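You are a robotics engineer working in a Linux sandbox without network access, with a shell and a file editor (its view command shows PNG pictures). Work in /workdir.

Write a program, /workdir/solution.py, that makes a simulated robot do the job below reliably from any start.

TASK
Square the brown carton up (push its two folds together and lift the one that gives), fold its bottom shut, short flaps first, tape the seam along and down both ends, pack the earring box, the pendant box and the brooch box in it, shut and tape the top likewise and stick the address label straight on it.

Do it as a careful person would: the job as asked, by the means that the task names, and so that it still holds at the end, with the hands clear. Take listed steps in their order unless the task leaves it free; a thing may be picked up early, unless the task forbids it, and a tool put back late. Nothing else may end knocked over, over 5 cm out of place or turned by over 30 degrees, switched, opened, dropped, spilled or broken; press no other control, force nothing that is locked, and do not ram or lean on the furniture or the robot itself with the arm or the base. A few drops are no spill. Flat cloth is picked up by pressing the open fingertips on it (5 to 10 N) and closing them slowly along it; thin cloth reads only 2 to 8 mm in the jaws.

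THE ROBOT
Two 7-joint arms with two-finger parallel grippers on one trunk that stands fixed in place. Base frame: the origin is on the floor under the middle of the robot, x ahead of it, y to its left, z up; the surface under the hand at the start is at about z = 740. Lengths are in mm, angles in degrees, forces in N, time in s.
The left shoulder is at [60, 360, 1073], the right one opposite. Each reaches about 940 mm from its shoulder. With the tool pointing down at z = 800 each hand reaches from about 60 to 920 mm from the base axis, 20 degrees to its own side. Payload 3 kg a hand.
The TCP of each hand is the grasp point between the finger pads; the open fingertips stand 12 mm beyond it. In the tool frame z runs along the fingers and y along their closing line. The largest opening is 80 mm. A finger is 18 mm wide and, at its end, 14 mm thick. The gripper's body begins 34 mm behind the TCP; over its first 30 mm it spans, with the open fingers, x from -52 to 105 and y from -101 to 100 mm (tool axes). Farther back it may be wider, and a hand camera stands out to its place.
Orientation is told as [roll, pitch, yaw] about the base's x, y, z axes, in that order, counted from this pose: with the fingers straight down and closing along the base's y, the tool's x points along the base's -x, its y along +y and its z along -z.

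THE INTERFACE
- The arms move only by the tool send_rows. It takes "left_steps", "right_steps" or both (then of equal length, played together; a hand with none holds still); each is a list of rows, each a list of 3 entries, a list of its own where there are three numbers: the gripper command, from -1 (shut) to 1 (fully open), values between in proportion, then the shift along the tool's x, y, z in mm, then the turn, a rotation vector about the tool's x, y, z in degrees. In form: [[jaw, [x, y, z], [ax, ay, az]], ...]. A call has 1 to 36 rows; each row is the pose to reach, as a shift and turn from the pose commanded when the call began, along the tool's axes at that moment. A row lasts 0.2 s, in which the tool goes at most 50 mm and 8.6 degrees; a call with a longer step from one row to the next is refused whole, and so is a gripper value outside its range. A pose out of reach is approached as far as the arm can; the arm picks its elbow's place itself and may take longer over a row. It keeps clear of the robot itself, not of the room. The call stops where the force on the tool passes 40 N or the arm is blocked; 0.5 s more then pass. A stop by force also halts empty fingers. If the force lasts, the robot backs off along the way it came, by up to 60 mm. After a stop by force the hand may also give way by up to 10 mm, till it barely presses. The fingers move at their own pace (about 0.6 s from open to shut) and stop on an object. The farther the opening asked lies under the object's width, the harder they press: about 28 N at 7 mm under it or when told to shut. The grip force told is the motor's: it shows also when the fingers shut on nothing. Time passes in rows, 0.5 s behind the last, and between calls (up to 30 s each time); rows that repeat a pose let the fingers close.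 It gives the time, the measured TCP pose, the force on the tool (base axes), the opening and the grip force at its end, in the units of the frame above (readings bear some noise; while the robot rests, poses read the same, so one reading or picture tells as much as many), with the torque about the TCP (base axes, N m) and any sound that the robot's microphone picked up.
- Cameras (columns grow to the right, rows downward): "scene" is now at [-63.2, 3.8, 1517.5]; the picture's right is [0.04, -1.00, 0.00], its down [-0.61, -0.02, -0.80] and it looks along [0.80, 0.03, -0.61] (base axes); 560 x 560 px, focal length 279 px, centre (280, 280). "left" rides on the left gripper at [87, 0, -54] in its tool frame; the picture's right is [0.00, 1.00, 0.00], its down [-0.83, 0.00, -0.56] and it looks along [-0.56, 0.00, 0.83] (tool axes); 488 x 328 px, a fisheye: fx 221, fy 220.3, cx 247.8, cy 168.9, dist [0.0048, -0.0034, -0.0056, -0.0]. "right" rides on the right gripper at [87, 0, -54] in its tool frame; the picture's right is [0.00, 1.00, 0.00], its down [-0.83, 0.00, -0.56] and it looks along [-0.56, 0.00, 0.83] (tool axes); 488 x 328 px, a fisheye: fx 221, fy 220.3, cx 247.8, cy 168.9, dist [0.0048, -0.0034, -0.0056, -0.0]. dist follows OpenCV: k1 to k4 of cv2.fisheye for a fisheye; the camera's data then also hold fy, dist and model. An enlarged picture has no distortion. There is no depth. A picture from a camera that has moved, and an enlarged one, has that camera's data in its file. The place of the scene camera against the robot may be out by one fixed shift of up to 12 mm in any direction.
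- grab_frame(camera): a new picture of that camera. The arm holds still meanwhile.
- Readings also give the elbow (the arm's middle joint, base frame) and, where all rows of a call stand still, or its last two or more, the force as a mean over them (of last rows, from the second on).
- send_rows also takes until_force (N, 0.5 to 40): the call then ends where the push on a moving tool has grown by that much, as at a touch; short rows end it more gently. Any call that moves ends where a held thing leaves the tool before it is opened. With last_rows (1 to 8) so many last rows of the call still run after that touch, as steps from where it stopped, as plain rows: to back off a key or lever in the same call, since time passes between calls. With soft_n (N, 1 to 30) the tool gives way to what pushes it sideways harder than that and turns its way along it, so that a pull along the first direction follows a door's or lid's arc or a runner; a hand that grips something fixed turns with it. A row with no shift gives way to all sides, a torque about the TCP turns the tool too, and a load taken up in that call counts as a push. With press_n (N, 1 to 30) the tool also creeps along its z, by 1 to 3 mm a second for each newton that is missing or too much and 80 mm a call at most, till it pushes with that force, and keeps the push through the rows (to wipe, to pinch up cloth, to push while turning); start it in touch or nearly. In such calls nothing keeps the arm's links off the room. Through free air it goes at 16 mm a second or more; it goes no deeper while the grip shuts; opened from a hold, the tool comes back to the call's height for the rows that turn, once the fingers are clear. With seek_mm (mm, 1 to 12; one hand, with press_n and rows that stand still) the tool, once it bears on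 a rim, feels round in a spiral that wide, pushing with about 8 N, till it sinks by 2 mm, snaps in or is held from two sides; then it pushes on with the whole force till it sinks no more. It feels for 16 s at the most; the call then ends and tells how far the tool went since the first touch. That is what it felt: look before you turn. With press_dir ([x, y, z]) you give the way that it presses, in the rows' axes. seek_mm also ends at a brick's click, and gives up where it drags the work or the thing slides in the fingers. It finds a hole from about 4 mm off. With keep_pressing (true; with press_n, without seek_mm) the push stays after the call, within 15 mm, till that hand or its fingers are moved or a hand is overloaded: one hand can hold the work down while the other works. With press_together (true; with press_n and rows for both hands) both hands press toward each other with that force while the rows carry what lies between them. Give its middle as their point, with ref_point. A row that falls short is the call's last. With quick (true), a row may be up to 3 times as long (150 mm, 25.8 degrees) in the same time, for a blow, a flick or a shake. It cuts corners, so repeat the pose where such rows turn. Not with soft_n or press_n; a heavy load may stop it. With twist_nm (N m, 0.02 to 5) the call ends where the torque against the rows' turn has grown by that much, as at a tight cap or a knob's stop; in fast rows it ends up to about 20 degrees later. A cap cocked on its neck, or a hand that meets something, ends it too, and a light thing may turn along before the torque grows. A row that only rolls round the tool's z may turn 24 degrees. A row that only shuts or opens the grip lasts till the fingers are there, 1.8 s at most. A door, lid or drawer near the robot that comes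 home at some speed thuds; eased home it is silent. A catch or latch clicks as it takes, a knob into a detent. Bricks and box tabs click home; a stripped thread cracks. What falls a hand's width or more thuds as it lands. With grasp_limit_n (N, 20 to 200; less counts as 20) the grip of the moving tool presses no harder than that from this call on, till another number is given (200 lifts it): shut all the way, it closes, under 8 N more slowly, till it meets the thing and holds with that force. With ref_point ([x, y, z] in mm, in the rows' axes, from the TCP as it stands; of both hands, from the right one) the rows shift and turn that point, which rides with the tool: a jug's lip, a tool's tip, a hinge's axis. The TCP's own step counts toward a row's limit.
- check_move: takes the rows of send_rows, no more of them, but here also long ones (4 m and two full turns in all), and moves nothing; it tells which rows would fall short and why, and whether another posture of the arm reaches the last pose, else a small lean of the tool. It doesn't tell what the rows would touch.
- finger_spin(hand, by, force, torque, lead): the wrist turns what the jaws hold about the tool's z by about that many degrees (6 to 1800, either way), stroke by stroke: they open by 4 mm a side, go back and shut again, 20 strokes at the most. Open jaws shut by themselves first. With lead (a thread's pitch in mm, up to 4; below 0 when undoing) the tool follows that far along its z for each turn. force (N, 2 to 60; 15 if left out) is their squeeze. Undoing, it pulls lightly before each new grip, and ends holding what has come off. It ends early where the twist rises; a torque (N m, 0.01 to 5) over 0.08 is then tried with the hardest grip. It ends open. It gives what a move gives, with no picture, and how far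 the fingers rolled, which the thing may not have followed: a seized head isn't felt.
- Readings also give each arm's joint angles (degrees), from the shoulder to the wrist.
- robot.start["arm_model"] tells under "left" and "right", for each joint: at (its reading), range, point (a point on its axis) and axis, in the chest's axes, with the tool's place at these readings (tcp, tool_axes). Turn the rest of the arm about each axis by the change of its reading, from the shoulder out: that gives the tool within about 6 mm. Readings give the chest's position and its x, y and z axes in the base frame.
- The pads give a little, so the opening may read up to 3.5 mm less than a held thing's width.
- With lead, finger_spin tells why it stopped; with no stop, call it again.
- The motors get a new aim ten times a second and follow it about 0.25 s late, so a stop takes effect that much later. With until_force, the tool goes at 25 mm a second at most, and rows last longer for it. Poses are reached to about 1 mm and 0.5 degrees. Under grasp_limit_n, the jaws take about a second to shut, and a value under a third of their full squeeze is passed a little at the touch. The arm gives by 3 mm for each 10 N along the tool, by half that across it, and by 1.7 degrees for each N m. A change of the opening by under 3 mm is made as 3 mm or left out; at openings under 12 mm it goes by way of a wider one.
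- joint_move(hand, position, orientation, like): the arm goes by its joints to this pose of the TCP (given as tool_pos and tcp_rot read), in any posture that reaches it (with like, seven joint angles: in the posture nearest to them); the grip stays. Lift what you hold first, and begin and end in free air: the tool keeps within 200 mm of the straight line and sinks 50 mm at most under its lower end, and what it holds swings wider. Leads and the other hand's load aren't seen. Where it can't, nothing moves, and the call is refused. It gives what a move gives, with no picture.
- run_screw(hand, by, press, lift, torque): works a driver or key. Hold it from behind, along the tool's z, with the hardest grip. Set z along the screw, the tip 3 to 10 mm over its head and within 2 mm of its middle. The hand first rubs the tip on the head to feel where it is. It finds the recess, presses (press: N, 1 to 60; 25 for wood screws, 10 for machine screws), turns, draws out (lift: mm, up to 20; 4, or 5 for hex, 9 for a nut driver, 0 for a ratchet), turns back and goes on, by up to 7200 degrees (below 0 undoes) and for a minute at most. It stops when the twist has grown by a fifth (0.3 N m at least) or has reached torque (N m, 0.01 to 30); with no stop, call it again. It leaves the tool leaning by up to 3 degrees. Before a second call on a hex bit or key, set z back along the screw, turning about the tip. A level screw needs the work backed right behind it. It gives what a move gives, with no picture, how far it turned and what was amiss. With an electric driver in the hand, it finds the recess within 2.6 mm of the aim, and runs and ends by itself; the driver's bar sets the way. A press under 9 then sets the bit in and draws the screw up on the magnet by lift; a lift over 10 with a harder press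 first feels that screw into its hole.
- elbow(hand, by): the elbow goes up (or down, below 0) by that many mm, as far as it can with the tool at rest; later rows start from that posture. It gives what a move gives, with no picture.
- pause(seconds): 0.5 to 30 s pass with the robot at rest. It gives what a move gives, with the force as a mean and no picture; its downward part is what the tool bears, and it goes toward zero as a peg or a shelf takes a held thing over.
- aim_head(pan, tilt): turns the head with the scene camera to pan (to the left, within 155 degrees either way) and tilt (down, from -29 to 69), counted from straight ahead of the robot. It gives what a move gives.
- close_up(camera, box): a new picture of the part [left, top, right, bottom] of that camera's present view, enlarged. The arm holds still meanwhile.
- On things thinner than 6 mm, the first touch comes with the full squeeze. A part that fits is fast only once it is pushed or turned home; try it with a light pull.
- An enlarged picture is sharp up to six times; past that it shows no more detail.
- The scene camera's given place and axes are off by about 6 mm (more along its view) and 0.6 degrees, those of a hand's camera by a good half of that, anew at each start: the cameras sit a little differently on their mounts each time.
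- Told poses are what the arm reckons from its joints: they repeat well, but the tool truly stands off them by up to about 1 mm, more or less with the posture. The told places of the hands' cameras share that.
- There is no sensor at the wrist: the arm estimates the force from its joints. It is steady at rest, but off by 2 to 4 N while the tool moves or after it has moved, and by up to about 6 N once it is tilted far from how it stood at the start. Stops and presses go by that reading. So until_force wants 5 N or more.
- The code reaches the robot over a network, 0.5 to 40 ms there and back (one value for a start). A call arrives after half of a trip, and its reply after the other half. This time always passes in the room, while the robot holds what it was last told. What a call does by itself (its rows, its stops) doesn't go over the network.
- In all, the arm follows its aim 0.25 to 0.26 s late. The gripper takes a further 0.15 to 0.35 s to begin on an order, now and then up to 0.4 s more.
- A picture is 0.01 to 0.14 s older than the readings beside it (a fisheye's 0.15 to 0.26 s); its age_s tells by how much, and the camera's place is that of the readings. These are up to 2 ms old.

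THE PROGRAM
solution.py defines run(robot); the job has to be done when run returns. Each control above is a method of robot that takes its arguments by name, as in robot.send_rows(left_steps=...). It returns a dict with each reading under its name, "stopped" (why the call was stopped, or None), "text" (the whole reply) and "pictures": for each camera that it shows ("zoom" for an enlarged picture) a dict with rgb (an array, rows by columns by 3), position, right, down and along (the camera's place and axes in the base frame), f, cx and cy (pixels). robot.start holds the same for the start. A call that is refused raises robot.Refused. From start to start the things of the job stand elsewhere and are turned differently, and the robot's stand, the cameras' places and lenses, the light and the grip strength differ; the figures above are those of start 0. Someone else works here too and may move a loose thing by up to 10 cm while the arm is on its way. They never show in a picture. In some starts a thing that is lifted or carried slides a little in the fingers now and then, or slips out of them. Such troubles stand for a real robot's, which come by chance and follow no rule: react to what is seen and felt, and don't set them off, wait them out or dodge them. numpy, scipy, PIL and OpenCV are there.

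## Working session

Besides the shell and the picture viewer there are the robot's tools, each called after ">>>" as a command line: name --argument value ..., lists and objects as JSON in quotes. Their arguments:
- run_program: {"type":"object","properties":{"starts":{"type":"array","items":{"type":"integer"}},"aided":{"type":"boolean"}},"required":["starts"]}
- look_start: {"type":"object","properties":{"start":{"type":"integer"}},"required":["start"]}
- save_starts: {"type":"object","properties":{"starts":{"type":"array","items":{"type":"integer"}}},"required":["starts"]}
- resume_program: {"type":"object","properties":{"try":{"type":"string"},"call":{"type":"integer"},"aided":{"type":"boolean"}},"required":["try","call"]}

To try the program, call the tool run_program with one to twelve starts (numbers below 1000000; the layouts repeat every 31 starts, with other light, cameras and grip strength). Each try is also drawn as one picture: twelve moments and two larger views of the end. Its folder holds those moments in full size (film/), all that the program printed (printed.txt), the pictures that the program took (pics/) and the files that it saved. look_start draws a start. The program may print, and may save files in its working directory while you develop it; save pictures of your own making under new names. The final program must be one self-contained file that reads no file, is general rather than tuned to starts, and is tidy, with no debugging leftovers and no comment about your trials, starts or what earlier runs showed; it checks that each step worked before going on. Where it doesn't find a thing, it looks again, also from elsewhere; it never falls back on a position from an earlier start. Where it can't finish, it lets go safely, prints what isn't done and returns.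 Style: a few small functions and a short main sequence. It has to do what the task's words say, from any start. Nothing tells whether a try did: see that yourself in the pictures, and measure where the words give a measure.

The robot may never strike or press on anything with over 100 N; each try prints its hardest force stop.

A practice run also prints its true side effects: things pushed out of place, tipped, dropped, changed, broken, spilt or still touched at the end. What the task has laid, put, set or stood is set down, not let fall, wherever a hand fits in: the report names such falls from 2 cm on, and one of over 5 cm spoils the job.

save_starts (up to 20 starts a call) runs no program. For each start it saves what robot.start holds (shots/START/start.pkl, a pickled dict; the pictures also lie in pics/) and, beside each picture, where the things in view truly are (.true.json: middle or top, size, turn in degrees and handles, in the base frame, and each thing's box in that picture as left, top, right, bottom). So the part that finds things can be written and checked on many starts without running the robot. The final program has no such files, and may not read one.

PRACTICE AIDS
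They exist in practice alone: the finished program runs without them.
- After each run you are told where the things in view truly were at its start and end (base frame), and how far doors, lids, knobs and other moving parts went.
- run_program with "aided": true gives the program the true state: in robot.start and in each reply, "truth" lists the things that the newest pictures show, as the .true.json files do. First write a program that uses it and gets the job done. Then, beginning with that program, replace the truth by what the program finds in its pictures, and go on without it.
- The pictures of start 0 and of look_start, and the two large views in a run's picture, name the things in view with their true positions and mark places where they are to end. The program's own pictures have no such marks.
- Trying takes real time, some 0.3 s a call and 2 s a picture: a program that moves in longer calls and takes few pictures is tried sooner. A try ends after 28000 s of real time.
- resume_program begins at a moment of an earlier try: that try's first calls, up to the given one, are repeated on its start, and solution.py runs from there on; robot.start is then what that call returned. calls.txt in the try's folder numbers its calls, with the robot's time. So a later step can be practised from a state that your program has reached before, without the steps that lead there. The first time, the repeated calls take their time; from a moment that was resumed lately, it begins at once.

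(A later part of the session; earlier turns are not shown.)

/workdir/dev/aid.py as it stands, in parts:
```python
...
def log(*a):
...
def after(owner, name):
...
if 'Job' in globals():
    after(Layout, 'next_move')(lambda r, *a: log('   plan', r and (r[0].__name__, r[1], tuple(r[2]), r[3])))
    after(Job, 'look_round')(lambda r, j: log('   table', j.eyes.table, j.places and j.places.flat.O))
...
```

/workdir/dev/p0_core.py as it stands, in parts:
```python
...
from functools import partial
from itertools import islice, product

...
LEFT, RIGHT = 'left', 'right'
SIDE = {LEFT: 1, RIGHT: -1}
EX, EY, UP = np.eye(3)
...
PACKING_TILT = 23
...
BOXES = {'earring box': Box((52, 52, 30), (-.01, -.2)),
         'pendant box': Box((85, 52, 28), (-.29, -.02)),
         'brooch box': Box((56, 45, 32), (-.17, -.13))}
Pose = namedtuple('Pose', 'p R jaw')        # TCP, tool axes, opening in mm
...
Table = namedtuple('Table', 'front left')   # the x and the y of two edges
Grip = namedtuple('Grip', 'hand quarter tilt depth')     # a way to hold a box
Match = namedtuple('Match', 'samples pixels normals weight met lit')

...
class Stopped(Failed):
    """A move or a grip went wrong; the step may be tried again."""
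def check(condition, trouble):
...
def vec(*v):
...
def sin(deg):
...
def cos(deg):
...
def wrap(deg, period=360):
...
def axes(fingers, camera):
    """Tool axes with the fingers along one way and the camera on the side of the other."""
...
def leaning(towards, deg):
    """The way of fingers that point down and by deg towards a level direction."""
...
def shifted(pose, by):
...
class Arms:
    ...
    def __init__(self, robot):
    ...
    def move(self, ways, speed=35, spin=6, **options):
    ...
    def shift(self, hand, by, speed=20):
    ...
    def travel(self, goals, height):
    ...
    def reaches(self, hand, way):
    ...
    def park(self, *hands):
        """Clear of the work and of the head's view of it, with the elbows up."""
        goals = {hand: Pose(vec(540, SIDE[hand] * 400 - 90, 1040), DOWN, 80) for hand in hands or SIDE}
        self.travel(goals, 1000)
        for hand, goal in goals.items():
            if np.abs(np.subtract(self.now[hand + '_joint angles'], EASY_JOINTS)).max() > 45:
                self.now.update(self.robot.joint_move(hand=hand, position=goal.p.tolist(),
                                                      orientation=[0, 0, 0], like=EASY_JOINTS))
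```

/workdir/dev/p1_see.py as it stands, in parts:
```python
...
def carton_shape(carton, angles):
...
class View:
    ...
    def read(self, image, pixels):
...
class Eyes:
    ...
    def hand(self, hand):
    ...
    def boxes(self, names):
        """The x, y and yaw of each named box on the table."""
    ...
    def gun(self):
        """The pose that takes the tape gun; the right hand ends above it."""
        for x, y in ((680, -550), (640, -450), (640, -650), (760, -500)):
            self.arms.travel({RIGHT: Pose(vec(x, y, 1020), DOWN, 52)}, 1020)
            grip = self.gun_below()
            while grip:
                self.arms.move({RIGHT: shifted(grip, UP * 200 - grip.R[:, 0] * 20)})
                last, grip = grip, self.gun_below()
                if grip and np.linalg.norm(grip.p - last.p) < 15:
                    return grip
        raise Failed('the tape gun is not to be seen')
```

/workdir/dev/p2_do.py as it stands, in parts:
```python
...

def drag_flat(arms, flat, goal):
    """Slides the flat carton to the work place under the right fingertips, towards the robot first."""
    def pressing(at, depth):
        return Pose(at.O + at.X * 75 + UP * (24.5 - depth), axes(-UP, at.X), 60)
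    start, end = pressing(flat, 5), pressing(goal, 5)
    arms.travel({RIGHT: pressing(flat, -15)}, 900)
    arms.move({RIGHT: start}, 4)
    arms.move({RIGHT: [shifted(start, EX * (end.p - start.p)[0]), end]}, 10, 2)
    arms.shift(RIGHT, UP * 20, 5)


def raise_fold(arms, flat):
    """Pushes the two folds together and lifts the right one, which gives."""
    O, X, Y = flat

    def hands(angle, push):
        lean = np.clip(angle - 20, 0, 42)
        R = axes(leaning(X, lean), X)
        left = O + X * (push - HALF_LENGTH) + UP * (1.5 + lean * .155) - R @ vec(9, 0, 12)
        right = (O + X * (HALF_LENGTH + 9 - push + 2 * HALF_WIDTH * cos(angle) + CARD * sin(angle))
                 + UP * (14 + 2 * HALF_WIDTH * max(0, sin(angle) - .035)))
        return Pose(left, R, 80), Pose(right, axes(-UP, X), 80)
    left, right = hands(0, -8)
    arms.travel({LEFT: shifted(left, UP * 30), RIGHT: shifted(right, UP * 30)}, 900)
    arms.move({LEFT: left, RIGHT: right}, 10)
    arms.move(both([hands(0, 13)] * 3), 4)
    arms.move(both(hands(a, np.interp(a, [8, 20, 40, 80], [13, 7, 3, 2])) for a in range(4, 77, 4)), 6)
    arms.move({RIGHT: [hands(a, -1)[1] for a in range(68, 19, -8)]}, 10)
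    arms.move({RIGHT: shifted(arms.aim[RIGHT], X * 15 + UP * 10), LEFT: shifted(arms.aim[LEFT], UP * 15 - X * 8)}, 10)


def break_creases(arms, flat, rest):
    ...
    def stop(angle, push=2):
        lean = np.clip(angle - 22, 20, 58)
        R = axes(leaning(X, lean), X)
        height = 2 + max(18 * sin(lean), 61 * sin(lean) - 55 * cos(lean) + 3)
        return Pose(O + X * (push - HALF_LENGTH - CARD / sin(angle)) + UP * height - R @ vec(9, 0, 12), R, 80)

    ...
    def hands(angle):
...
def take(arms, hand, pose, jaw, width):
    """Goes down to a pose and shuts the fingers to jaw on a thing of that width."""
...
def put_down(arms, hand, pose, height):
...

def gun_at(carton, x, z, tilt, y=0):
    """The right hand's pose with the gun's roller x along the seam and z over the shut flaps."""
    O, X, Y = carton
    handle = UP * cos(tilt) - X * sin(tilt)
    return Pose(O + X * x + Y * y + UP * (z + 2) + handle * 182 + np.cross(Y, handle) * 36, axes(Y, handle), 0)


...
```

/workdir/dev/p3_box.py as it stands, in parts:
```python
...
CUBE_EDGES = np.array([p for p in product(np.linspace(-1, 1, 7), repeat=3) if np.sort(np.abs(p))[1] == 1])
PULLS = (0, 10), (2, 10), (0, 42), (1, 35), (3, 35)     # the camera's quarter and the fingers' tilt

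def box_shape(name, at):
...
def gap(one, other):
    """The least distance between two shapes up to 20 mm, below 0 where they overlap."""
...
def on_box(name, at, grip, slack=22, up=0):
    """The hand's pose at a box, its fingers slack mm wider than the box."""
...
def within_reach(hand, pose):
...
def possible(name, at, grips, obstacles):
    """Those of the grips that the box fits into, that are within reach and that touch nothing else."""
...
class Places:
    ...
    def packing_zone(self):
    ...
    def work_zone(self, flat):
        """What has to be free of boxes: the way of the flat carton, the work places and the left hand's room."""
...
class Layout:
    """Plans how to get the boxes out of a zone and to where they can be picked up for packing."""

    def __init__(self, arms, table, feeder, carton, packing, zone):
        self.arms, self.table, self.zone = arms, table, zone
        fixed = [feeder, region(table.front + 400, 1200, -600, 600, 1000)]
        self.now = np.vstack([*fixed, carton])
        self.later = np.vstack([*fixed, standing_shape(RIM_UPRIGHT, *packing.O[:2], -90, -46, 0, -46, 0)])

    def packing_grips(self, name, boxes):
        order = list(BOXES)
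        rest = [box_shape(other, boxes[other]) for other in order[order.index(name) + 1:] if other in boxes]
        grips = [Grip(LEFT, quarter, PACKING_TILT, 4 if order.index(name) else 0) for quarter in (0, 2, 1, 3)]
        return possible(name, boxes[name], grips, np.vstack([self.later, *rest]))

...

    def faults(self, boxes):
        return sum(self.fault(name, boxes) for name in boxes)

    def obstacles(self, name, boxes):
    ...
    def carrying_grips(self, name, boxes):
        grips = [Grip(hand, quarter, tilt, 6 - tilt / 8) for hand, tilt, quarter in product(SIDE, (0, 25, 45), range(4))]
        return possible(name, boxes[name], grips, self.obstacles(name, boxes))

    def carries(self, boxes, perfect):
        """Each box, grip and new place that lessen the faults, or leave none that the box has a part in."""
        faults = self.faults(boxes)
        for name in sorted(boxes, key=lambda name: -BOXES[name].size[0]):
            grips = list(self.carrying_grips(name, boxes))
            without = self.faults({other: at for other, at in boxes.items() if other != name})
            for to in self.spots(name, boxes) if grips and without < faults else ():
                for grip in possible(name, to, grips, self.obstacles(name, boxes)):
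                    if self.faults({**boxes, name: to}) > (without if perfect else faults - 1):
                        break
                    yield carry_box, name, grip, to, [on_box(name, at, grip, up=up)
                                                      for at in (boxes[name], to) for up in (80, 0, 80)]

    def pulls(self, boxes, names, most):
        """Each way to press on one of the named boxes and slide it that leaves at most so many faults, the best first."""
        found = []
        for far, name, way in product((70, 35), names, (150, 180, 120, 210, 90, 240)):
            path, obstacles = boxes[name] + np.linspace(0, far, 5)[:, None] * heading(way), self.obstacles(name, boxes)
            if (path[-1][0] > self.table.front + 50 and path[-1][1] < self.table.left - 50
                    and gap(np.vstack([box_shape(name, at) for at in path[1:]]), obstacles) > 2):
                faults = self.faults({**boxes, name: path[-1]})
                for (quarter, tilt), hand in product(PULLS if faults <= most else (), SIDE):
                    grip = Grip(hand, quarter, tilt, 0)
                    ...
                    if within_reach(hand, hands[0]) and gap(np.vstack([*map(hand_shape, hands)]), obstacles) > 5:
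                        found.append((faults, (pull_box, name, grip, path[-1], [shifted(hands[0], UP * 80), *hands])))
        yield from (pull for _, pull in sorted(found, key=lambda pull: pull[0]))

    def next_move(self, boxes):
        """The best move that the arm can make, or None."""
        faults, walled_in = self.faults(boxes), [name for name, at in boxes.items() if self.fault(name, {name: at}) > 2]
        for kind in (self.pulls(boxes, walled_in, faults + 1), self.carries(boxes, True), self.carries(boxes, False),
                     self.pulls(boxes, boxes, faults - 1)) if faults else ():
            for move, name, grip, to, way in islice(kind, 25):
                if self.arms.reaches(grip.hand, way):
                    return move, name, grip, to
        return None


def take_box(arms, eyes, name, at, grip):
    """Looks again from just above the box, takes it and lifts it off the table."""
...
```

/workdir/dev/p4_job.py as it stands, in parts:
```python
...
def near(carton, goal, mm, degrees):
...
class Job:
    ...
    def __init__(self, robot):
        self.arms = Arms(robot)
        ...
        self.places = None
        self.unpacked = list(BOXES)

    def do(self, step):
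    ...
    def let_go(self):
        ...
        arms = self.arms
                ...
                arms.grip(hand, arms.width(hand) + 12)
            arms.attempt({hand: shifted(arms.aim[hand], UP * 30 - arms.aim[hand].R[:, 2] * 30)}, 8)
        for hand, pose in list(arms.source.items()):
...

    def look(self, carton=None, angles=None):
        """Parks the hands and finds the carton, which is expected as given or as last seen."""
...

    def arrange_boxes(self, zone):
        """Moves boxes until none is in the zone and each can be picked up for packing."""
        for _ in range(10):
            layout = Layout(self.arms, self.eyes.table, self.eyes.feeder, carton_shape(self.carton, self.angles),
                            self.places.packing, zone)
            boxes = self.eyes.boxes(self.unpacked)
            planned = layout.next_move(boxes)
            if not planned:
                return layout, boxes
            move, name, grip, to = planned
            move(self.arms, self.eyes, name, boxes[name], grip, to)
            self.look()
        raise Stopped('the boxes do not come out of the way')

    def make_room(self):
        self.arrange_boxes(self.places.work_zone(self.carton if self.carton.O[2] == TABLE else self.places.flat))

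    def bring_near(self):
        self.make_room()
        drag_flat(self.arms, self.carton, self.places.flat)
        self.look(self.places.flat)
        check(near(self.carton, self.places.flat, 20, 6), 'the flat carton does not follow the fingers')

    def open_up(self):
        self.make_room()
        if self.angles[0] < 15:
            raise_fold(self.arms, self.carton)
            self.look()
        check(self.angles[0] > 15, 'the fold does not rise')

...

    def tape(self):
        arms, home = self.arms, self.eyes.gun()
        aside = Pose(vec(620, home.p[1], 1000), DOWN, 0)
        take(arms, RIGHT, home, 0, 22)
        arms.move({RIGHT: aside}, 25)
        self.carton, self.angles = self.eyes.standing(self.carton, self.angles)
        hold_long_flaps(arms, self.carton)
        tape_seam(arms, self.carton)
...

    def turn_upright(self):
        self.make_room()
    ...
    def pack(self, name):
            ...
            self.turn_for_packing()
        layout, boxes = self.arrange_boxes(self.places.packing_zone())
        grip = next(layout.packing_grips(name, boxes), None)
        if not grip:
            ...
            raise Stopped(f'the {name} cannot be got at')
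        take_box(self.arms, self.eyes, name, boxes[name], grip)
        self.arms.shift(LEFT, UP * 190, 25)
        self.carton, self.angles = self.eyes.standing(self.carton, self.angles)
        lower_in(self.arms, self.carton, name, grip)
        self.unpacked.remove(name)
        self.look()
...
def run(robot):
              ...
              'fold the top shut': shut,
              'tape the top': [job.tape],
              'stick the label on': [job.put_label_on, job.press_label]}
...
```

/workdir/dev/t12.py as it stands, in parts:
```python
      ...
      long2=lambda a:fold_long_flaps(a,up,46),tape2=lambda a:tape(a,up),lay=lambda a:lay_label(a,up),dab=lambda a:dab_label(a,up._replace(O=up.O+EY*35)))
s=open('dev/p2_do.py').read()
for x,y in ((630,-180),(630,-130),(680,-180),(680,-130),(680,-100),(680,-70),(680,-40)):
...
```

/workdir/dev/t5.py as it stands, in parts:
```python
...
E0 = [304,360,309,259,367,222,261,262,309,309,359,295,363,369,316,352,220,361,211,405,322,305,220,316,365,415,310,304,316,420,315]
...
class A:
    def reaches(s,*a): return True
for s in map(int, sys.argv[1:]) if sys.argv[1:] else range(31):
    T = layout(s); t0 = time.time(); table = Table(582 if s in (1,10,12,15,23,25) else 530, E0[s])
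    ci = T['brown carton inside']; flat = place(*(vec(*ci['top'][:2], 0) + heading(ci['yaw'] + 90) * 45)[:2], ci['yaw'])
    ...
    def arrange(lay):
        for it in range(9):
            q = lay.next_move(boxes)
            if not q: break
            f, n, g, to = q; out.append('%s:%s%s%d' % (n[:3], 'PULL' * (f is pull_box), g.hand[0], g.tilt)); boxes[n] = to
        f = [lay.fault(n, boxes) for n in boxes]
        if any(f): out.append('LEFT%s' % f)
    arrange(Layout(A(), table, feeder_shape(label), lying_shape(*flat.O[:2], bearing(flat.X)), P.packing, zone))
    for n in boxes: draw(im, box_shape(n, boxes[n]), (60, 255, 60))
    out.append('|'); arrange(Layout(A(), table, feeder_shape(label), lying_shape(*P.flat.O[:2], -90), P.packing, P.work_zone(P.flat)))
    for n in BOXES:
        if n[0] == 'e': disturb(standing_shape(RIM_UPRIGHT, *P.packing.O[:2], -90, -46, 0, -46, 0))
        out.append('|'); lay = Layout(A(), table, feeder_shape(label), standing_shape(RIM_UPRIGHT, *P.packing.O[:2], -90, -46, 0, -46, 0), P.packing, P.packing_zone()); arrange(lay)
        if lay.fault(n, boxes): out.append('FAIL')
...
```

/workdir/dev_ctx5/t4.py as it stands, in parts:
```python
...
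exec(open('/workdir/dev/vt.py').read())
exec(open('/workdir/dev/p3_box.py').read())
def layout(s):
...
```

```bash
cd /workdir && cp -r dev dev_ctx6 && python3 - <<'E'
import re
def sub(f, a, b, n=1):
    s=open(f).read(); assert s.count(a)>=1, (f,a); s=s.replace(a,b) if n==0 else s.replace(a,b,n); open(f,'w').write(s)
f='dev/p0_core.py'
sub(f,"from itertools import islice, product","from itertools import islice, permutations, product")
sub(f,"Match = namedtuple(","Move = namedtuple('Move', 'act name grip to')            # of a box\nMatch = namedtuple(")
sub(f,"vec(540, SIDE[hand] * 400 - 90, 1040)","vec(480, SIDE[hand] * 500, 1040)")
f='dev/p1_see.py'
sub(f,"""                self.arms.move({RIGHT: shifted(grip, UP * 200 - grip.R[:, 0] * 20)})
""","""                self.arms.move({RIGHT: shifted(grip, vec(min(20, 760 - grip.p[0]), 0, 200))})
""")
f='dev/p2_do.py'
s=open(f).read()
a=s.index('def drag_flat'); b=s.index('def raise_fold')
s=s[:a]+'''def drag_flat(arms, flat, goal, spots):
    """Slides the flat carton, towards the robot first, under the fingertips of each hand at its spot along it."""
    def pressing(at, hand, up=0):
        height, lean = (16.5, 10) if hand == LEFT else (19.5, 0)
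        return Pose(at.O + at.X * spots[hand] + UP * (height + up), axes(leaning(at.X, lean), at.X), 60)
    arms.travel({hand: pressing(flat, hand, 20) for hand in spots}, 900)
    arms.move({hand: pressing(flat, hand) for hand in spots}, 4)
    nearer = flat._replace(O=vec(goal.O[0], *flat.O[1:]))
    arms.move({hand: [pressing(nearer, hand), pressing(goal, hand)] for hand in spots}, 10, 2)
    arms.move({hand: pressing(goal, hand, 20) for hand in spots}, 5)


'''+s[b:]
s=s.replace("height = 2 + max(18 * sin(lean), 61 * sin(lean) - 55 * cos(lean) + 3)","height = 2 + max(18 * sin(lean), 61 * sin(lean) - 46 * cos(lean) + 5)")
s=s.replace('''def gun_at(carton,''','''def slide_gun(arms, grip, by):
    """Draws the lying gun nearer, or pushes it back, by the end of its handle."""
    end = shifted(grip, grip.R[:, 0] * 85)
    take(arms, RIGHT, end, 0, 22)
    put_down(arms, RIGHT, shifted(end, grip.R[:, 0] * by), 0)


def gun_at(carton,''')
open(f,'w').write(s)

f='dev/p3_box.py'
s=open(f).read()
a=s.index('    def packing_grips'); b=s.index('    def faults')
s=s[:a]+'''    def at_packing(self, name, boxes):
        """What will stand about when it is this box's turn to be packed."""
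        order = list(BOXES)
        return np.vstack([self.later] + [box_shape(other, boxes[other]) for other in order[order.index(name) + 1:]
                                         if other in boxes])

    def packing_grips(self, name, boxes):
        grips = [Grip(LEFT, quarter, PACKING_TILT, 4 * (name != next(iter(BOXES)))) for quarter in (0, 2, 1, 3)]
        return possible(name, boxes[name], grips, self.at_packing(name, boxes))

    def fault(self, name, boxes):
        """0 for a box that is ready to be packed, 1 if it can be readied in its turn, 2 if not, 3 in the zone.

        3 more if it has to be moved now and no grip can get at it.
        """
        at = boxes[name]
        if gap(box_shape(name, at), self.zone) < 0:
            fault = 3
        elif any(self.packing_grips(name, boxes)):
            return 0
        elif name != self.first and any(possible(name, at, CARRIES, self.at_packing(name, boxes))):
            return 1
        else:
            fault = 2
        return fault + 3 * (not any(self.carrying_grips(name, boxes)))

'''+s[b:]
s=s.replace('''    def __init__(self, arms, table, feeder, carton, packing, zone):
        self.arms, self.table, self.zone = arms, table, zone
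''','''    def __init__(self, arms, table, feeder, carton, packing, zone, first):
        self.arms, self.table, self.zone, self.first = arms, table, zone, first
''')
s=s.replace('''        grips = [Grip(hand, quarter, tilt, 6 - tilt / 8) for hand, tilt, quarter in product(SIDE, (0, 25, 45), range(4))]
        return possible(name, boxes[name], grips, self.obstacles(name, boxes))
''','''        return possible(name, boxes[name], CARRIES, self.obstacles(name, boxes))
''')
s=s.replace('''PULLS = (0, 10)''','''CARRIES = [Grip(hand, quarter, tilt, 6 - tilt / 8) for hand, tilt, quarter in product(SIDE, (0, 25, 45), range(4))]
PULLS = (0, 10)''')
s=s.replace("for name in sorted(boxes, key=lambda name: -BOXES[name].size[0]):","for name in boxes:")
s=s.replace('''                    yield carry_box, name, grip, to, [on_box(name, at, grip, up=up)
                                                      for at in (boxes[name], to) for up in (80, 0, 80)]''','''                    yield Move(carry_box, name, grip, to), [on_box(name, at, grip, up=up)
                                                            for at in (boxes[name], to) for up in (80, 0, 80)]''')
s=s.replace('''                        found.append((faults, (pull_box, name, grip, path[-1], [shifted(hands[0], UP * 80), *hands])))
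        yield from (pull for _, pull in sorted(found, key=lambda pull: pull[0]))''','''                        found.append((faults, Move(pull_box, name, grip, path[-1]), [shifted(hands[0], UP * 80), *hands]))
        yield from (pull[1:] for pull in sorted(found, key=lambda pull: pull[0]))''')
s=s.replace("self.fault(name, {name: at}) > 2]","self.fault(name, {name: at}) > 3]")
s=s.replace('''            for move, name, grip, to, way in islice(kind, 25):
                if self.arms.reaches(grip.hand, way):
                    return move, name, grip, to
        return None
''','''            for move, way in islice(kind, 25):
                if self.arms.reaches(move.grip.hand, way):
                    return move
        return None

    def plan(self, boxes):
        """The moves that leave the fewest faults, over all orders of taking the boxes."""
        plans = [(self.faults(boxes), [])]
        for order in permutations(boxes):
            state, moves = {name: boxes[name] for name in order}, []
            while plans[-1][0] and len(moves) < 8 and (move := self.next_move(state)):
                state[move.name] = move.to
                moves.append(move)
            if plans[-1][0]:
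                plans.append((self.faults(state), moves))
        return min(plans, key=lambda plan: (plan[0], len(plan[1])))[1]
''')
s=s.replace('''            while plans[-1][0] and len(moves) < 8 and (move := self.next_move(state)):
                state[move.name] = move.to
                moves.append(move)
            if plans[-1][0]:
                plans.append((self.faults(state), moves))
''','''            while len(moves) < 8 and (move := self.next_move(state)):
                state[move.name] = move.to
                moves.append(move)
            if not self.faults(state):
                return moves
            plans.append((self.faults(state), moves))
''')
open(f,'w').write(s)

f='dev/p4_job.py'
s=open(f).read()
s=s.replace("        self.unpacked = list(BOXES)\n","        self.boxes = dict.fromkeys(BOXES, vec(0, 0, 0))     # those still on the table\n        self.gun_drawn = 0\n")
s=s.replace("shifted(arms.aim[hand], UP * 30 - arms.aim[hand].R[:, 2] * 30)","shifted(arms.aim[hand], -arms.aim[hand].R[:, 2] * 50)")
a=s.index('    def arrange_boxes'); b=s.index('    def make_room')
s=s[:a]+'''    def arrange_boxes(self, zone):
        """Moves boxes until none is in the zone and each can be picked up for packing."""
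        for _ in range(12):
            for name, at in self.eyes.boxes(self.boxes).items():
                off = at - self.boxes[name]
                if np.hypot(*off[:2]) > 4 or abs(wrap(off[2], 90)) > 5:     # less is noise, which must not change the plan
                    self.boxes[name] = at
            layout = Layout(self.arms, self.eyes.table, self.eyes.feeder, carton_shape(self.carton, self.angles),
                            self.places.packing, zone, next(iter(self.boxes)))
            moves = layout.plan(self.boxes)
            if not moves:
                return layout
            act, name, grip, to = moves[0]
            act(self.arms, self.eyes, name, self.boxes[name], grip, to)
            self.boxes[name] = to
            self.look()
        raise Stopped('the boxes do not come out of the way')

'''+s[b:]
a=s.index('    def bring_near'); b=s.index('    def open_up')
s=s[:a]+'''    def bring_near(self):
        """One hand fetches the flat carton, two set it straight."""
        goal = self.places.flat
        for spots, mm, degrees in (({RIGHT: 75}, 25, 90), ({LEFT: -75, RIGHT: 190}, 8, 3)):
            if not near(self.carton, goal, mm, degrees):
                self.make_room()
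                drag_flat(self.arms, self.carton, goal, spots)
                self.look(goal)
            check(near(self.carton, goal, mm + 5, degrees + 1), 'the flat carton does not follow the fingers')

'''+s[b:]
s=s.replace('''    def tape(self):
        arms, home = self.arms, self.eyes.gun()
''','''    def tape(self):
        arms, home = self.arms, self.eyes.gun()
        if not within_reach(RIGHT, home):
            slide_gun(arms, home, 95)
            self.gun_drawn += 95
            home = self.eyes.gun()
''')
s=s.replace('''    def turn_upright(self):''','''    def push_gun_back(self):
        if self.gun_drawn:
            slide_gun(self.arms, self.eyes.gun(), -self.gun_drawn)
            self.arms.park()

    def turn_upright(self):''')
s=s.replace("'tape the top': [job.tape],","'tape the top': [job.tape, job.push_gun_back],")
s=s.replace('''        layout, boxes = self.arrange_boxes(self.places.packing_zone())
        grip = next(layout.packing_grips(name, boxes), None)''','''        grip = next(self.arrange_boxes(self.places.packing_zone()).packing_grips(name, self.boxes), None)''')
s=s.replace("take_box(self.arms, self.eyes, name, boxes[name], grip)\n        self.arms.shift(LEFT","take_box(self.arms, self.eyes, name, self.boxes[name], grip)\n        self.arms.shift(LEFT")
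s=s.replace("self.unpacked.remove(name)","del self.boxes[name]")
open(f,'w').write(s)
sub('dev/aid.py',"after(Layout, 'next_move')(lambda r, *a: log('   plan', r and (r[0].__name__, r[1], tuple(r[2]), r[3])))","after(Layout, 'plan')(lambda r, lay, boxes: log('   plan', [lay.fault(n, boxes) for n in boxes], *['%s %s %s%d/%d %s;' % (m.act.__name__[:4], m.name[:3], m.grip.hand[0], m.grip.quarter, m.grip.tilt, m.to.astype(int)) for m in r]))")
f='dev/t5.py'
sub(f,"""            q = lay.next_move(boxes)
            if not q: break
            f, n, g, to = q;""","""            q = lay.plan(boxes)
            if not q: break
            f, n, g, to = q[0];""")
sub(f,"P.packing, zone))","P.packing, zone, 'earring box'))")
sub(f,"P.packing, P.work_zone(P.flat)))","P.packing, P.work_zone(P.flat), 'earring box'))")
sub(f,"P.packing, P.packing_zone())","P.packing, P.packing_zone(), n)")
sub(f,"    def reaches(s,*a): return True","    def reaches(s, hand, way): return 'SEED' not in os.environ or all(np.linalg.norm(p.p - p.R[:, 2] * 210 - vec(60, SIDE[hand] * 360, 1073)) < 790 for p in way) and int(abs(way[0].R.sum()) * 7 + 3 * len(hand)) % 7")
sub(f,"table = Table(582 if s in (1,10,12,15,23,25) else 530, E0[s])","table = Table((582 if s in (1,10,12,15,23,25) else 530) + int(os.environ.get('SEED', 0)) % 5, E0[s])")
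E
./mp.sh && nproc && (python3 dev/t5.py 2>&1 | cut -c1-150)
```

```text
2
0 -180 ear:l0 | | | | 0s
1 -128 ear:l25 pen:l0 bro:l0 | | | | 0s
2 -180 ear:l0 bro:l45 | | | | 0s
3 -180 ear:l0 bro:l0 | | | | 0s
4 -122 bro:l0 | | | | 0s
5 -180 bro:PULLl10 ear:l0 bro:l0 | | | | 1s
6 -180 pen:PULLr35 bro:l25 pen:r45 | | | | 2s
7 -180 ear:l0 bro:l25 | | | | 0s
8 -180 ear:l25 bro:l25 | | | | 1s
9 -180 pen:PULLl10 ear:l25 pen:r25 bro:r45 | | | | 2s
10 -130 ear:l0 bro:l0 | | | | 0s
11 -180 ear:l25 | | | | 0s
12 -126 pen:PULLl10 pen:l0 bro:l0 | | | | 1s
13 -165 bro:l0 | | | | 0s
14 -173 pen:PULLr42 pen:PULLr42 pen:PULLr10 ear:l0 pen:PULLr10 pen:l0 | | | | 4s
15 -137 pen:PULLl10 ear:l0 bro:l25 | | | | 1s
16 -180 ear:l0 pen:l0 bro:l45 | | | | 0s
17 -156 ear:l0 bro:l0 | | | | 0s
18 -180 ear:l0 pen:l0 bro:l0 | | | | 1s
19 -138 ear:l0 | | | | 0s
20 -167 pen:PULLl10 bro:l0 | | | | 1s
21 -180 pen:PULLl10 | | | | 1s
22 -180 ear:l25 pen:l25 bro:l0 | | | | 0s
23 -138 ear:PULLr10 bro:PULLr42 ear:l0 pen:l0 bro:l45 | | | | 4s
24 -124 ear:l0 pen:l45 | | | | 0s
25 -138 bro:l25 | | | | 0s
26 -179 ear:l0 pen:l0 bro:l0 | | | | 1s
27 -180 pen:PULLl10 bro:l0 | | | | 0s
28 -173 pen:PULLl10 ear:l0 pen:l25 | | | | 1s
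29 -69 pen:PULLr42 pen:l0 bro:l0 | | | | 1s
30 -174 bro:PULLl10 ear:l0 | | | | 1s
```

```bash
cd /workdir; for k in 1 2; do (SEED=$k python3 dev/t5.py > t5_$k.txt 2>&1 &) ; done; sleep 100; grep -hE "LEFT|FAIL|Error" t5_1.txt t5_2.txt | cut -c1-170; wc -l t5_?.txt
```

```text
6 -179 pen:PULLr35 pen:r25 bro:l0 | | LEFT[0, 5, 0] | pen:PULLl35 pen:PULLl35 bro:l0 | 13s
18 -179 ear:l0 pen:l0 bro:l0 | | LEFT[0, 5, 0] | pen:PULLl35 | 9s
19 -138 ear:l0 | | LEFT[0, 5, 0] | bro:l0 | 1s
12 -126 pen:PULLl10 pen:l0 bro:l0 | | LEFT[5, 0, 0] FAIL | | 3s
16 -178 ear:l0 pen:l0 bro:l45 | | LEFT[0, 5, 0] | pen:PULLl35 pen:l45 | 12s
18 -178 ear:l0 pen:l0 bro:l0 | | LEFT[0, 5, 0] | pen:PULLl35 | 13s
20 -167 pen:PULLl42 bro:l0 | | LEFT[0, 5, 0] | LEFT[5, 0] FAIL | 14s
  31 t5_1.txt
  23 t5_2.txt
  54 total
```

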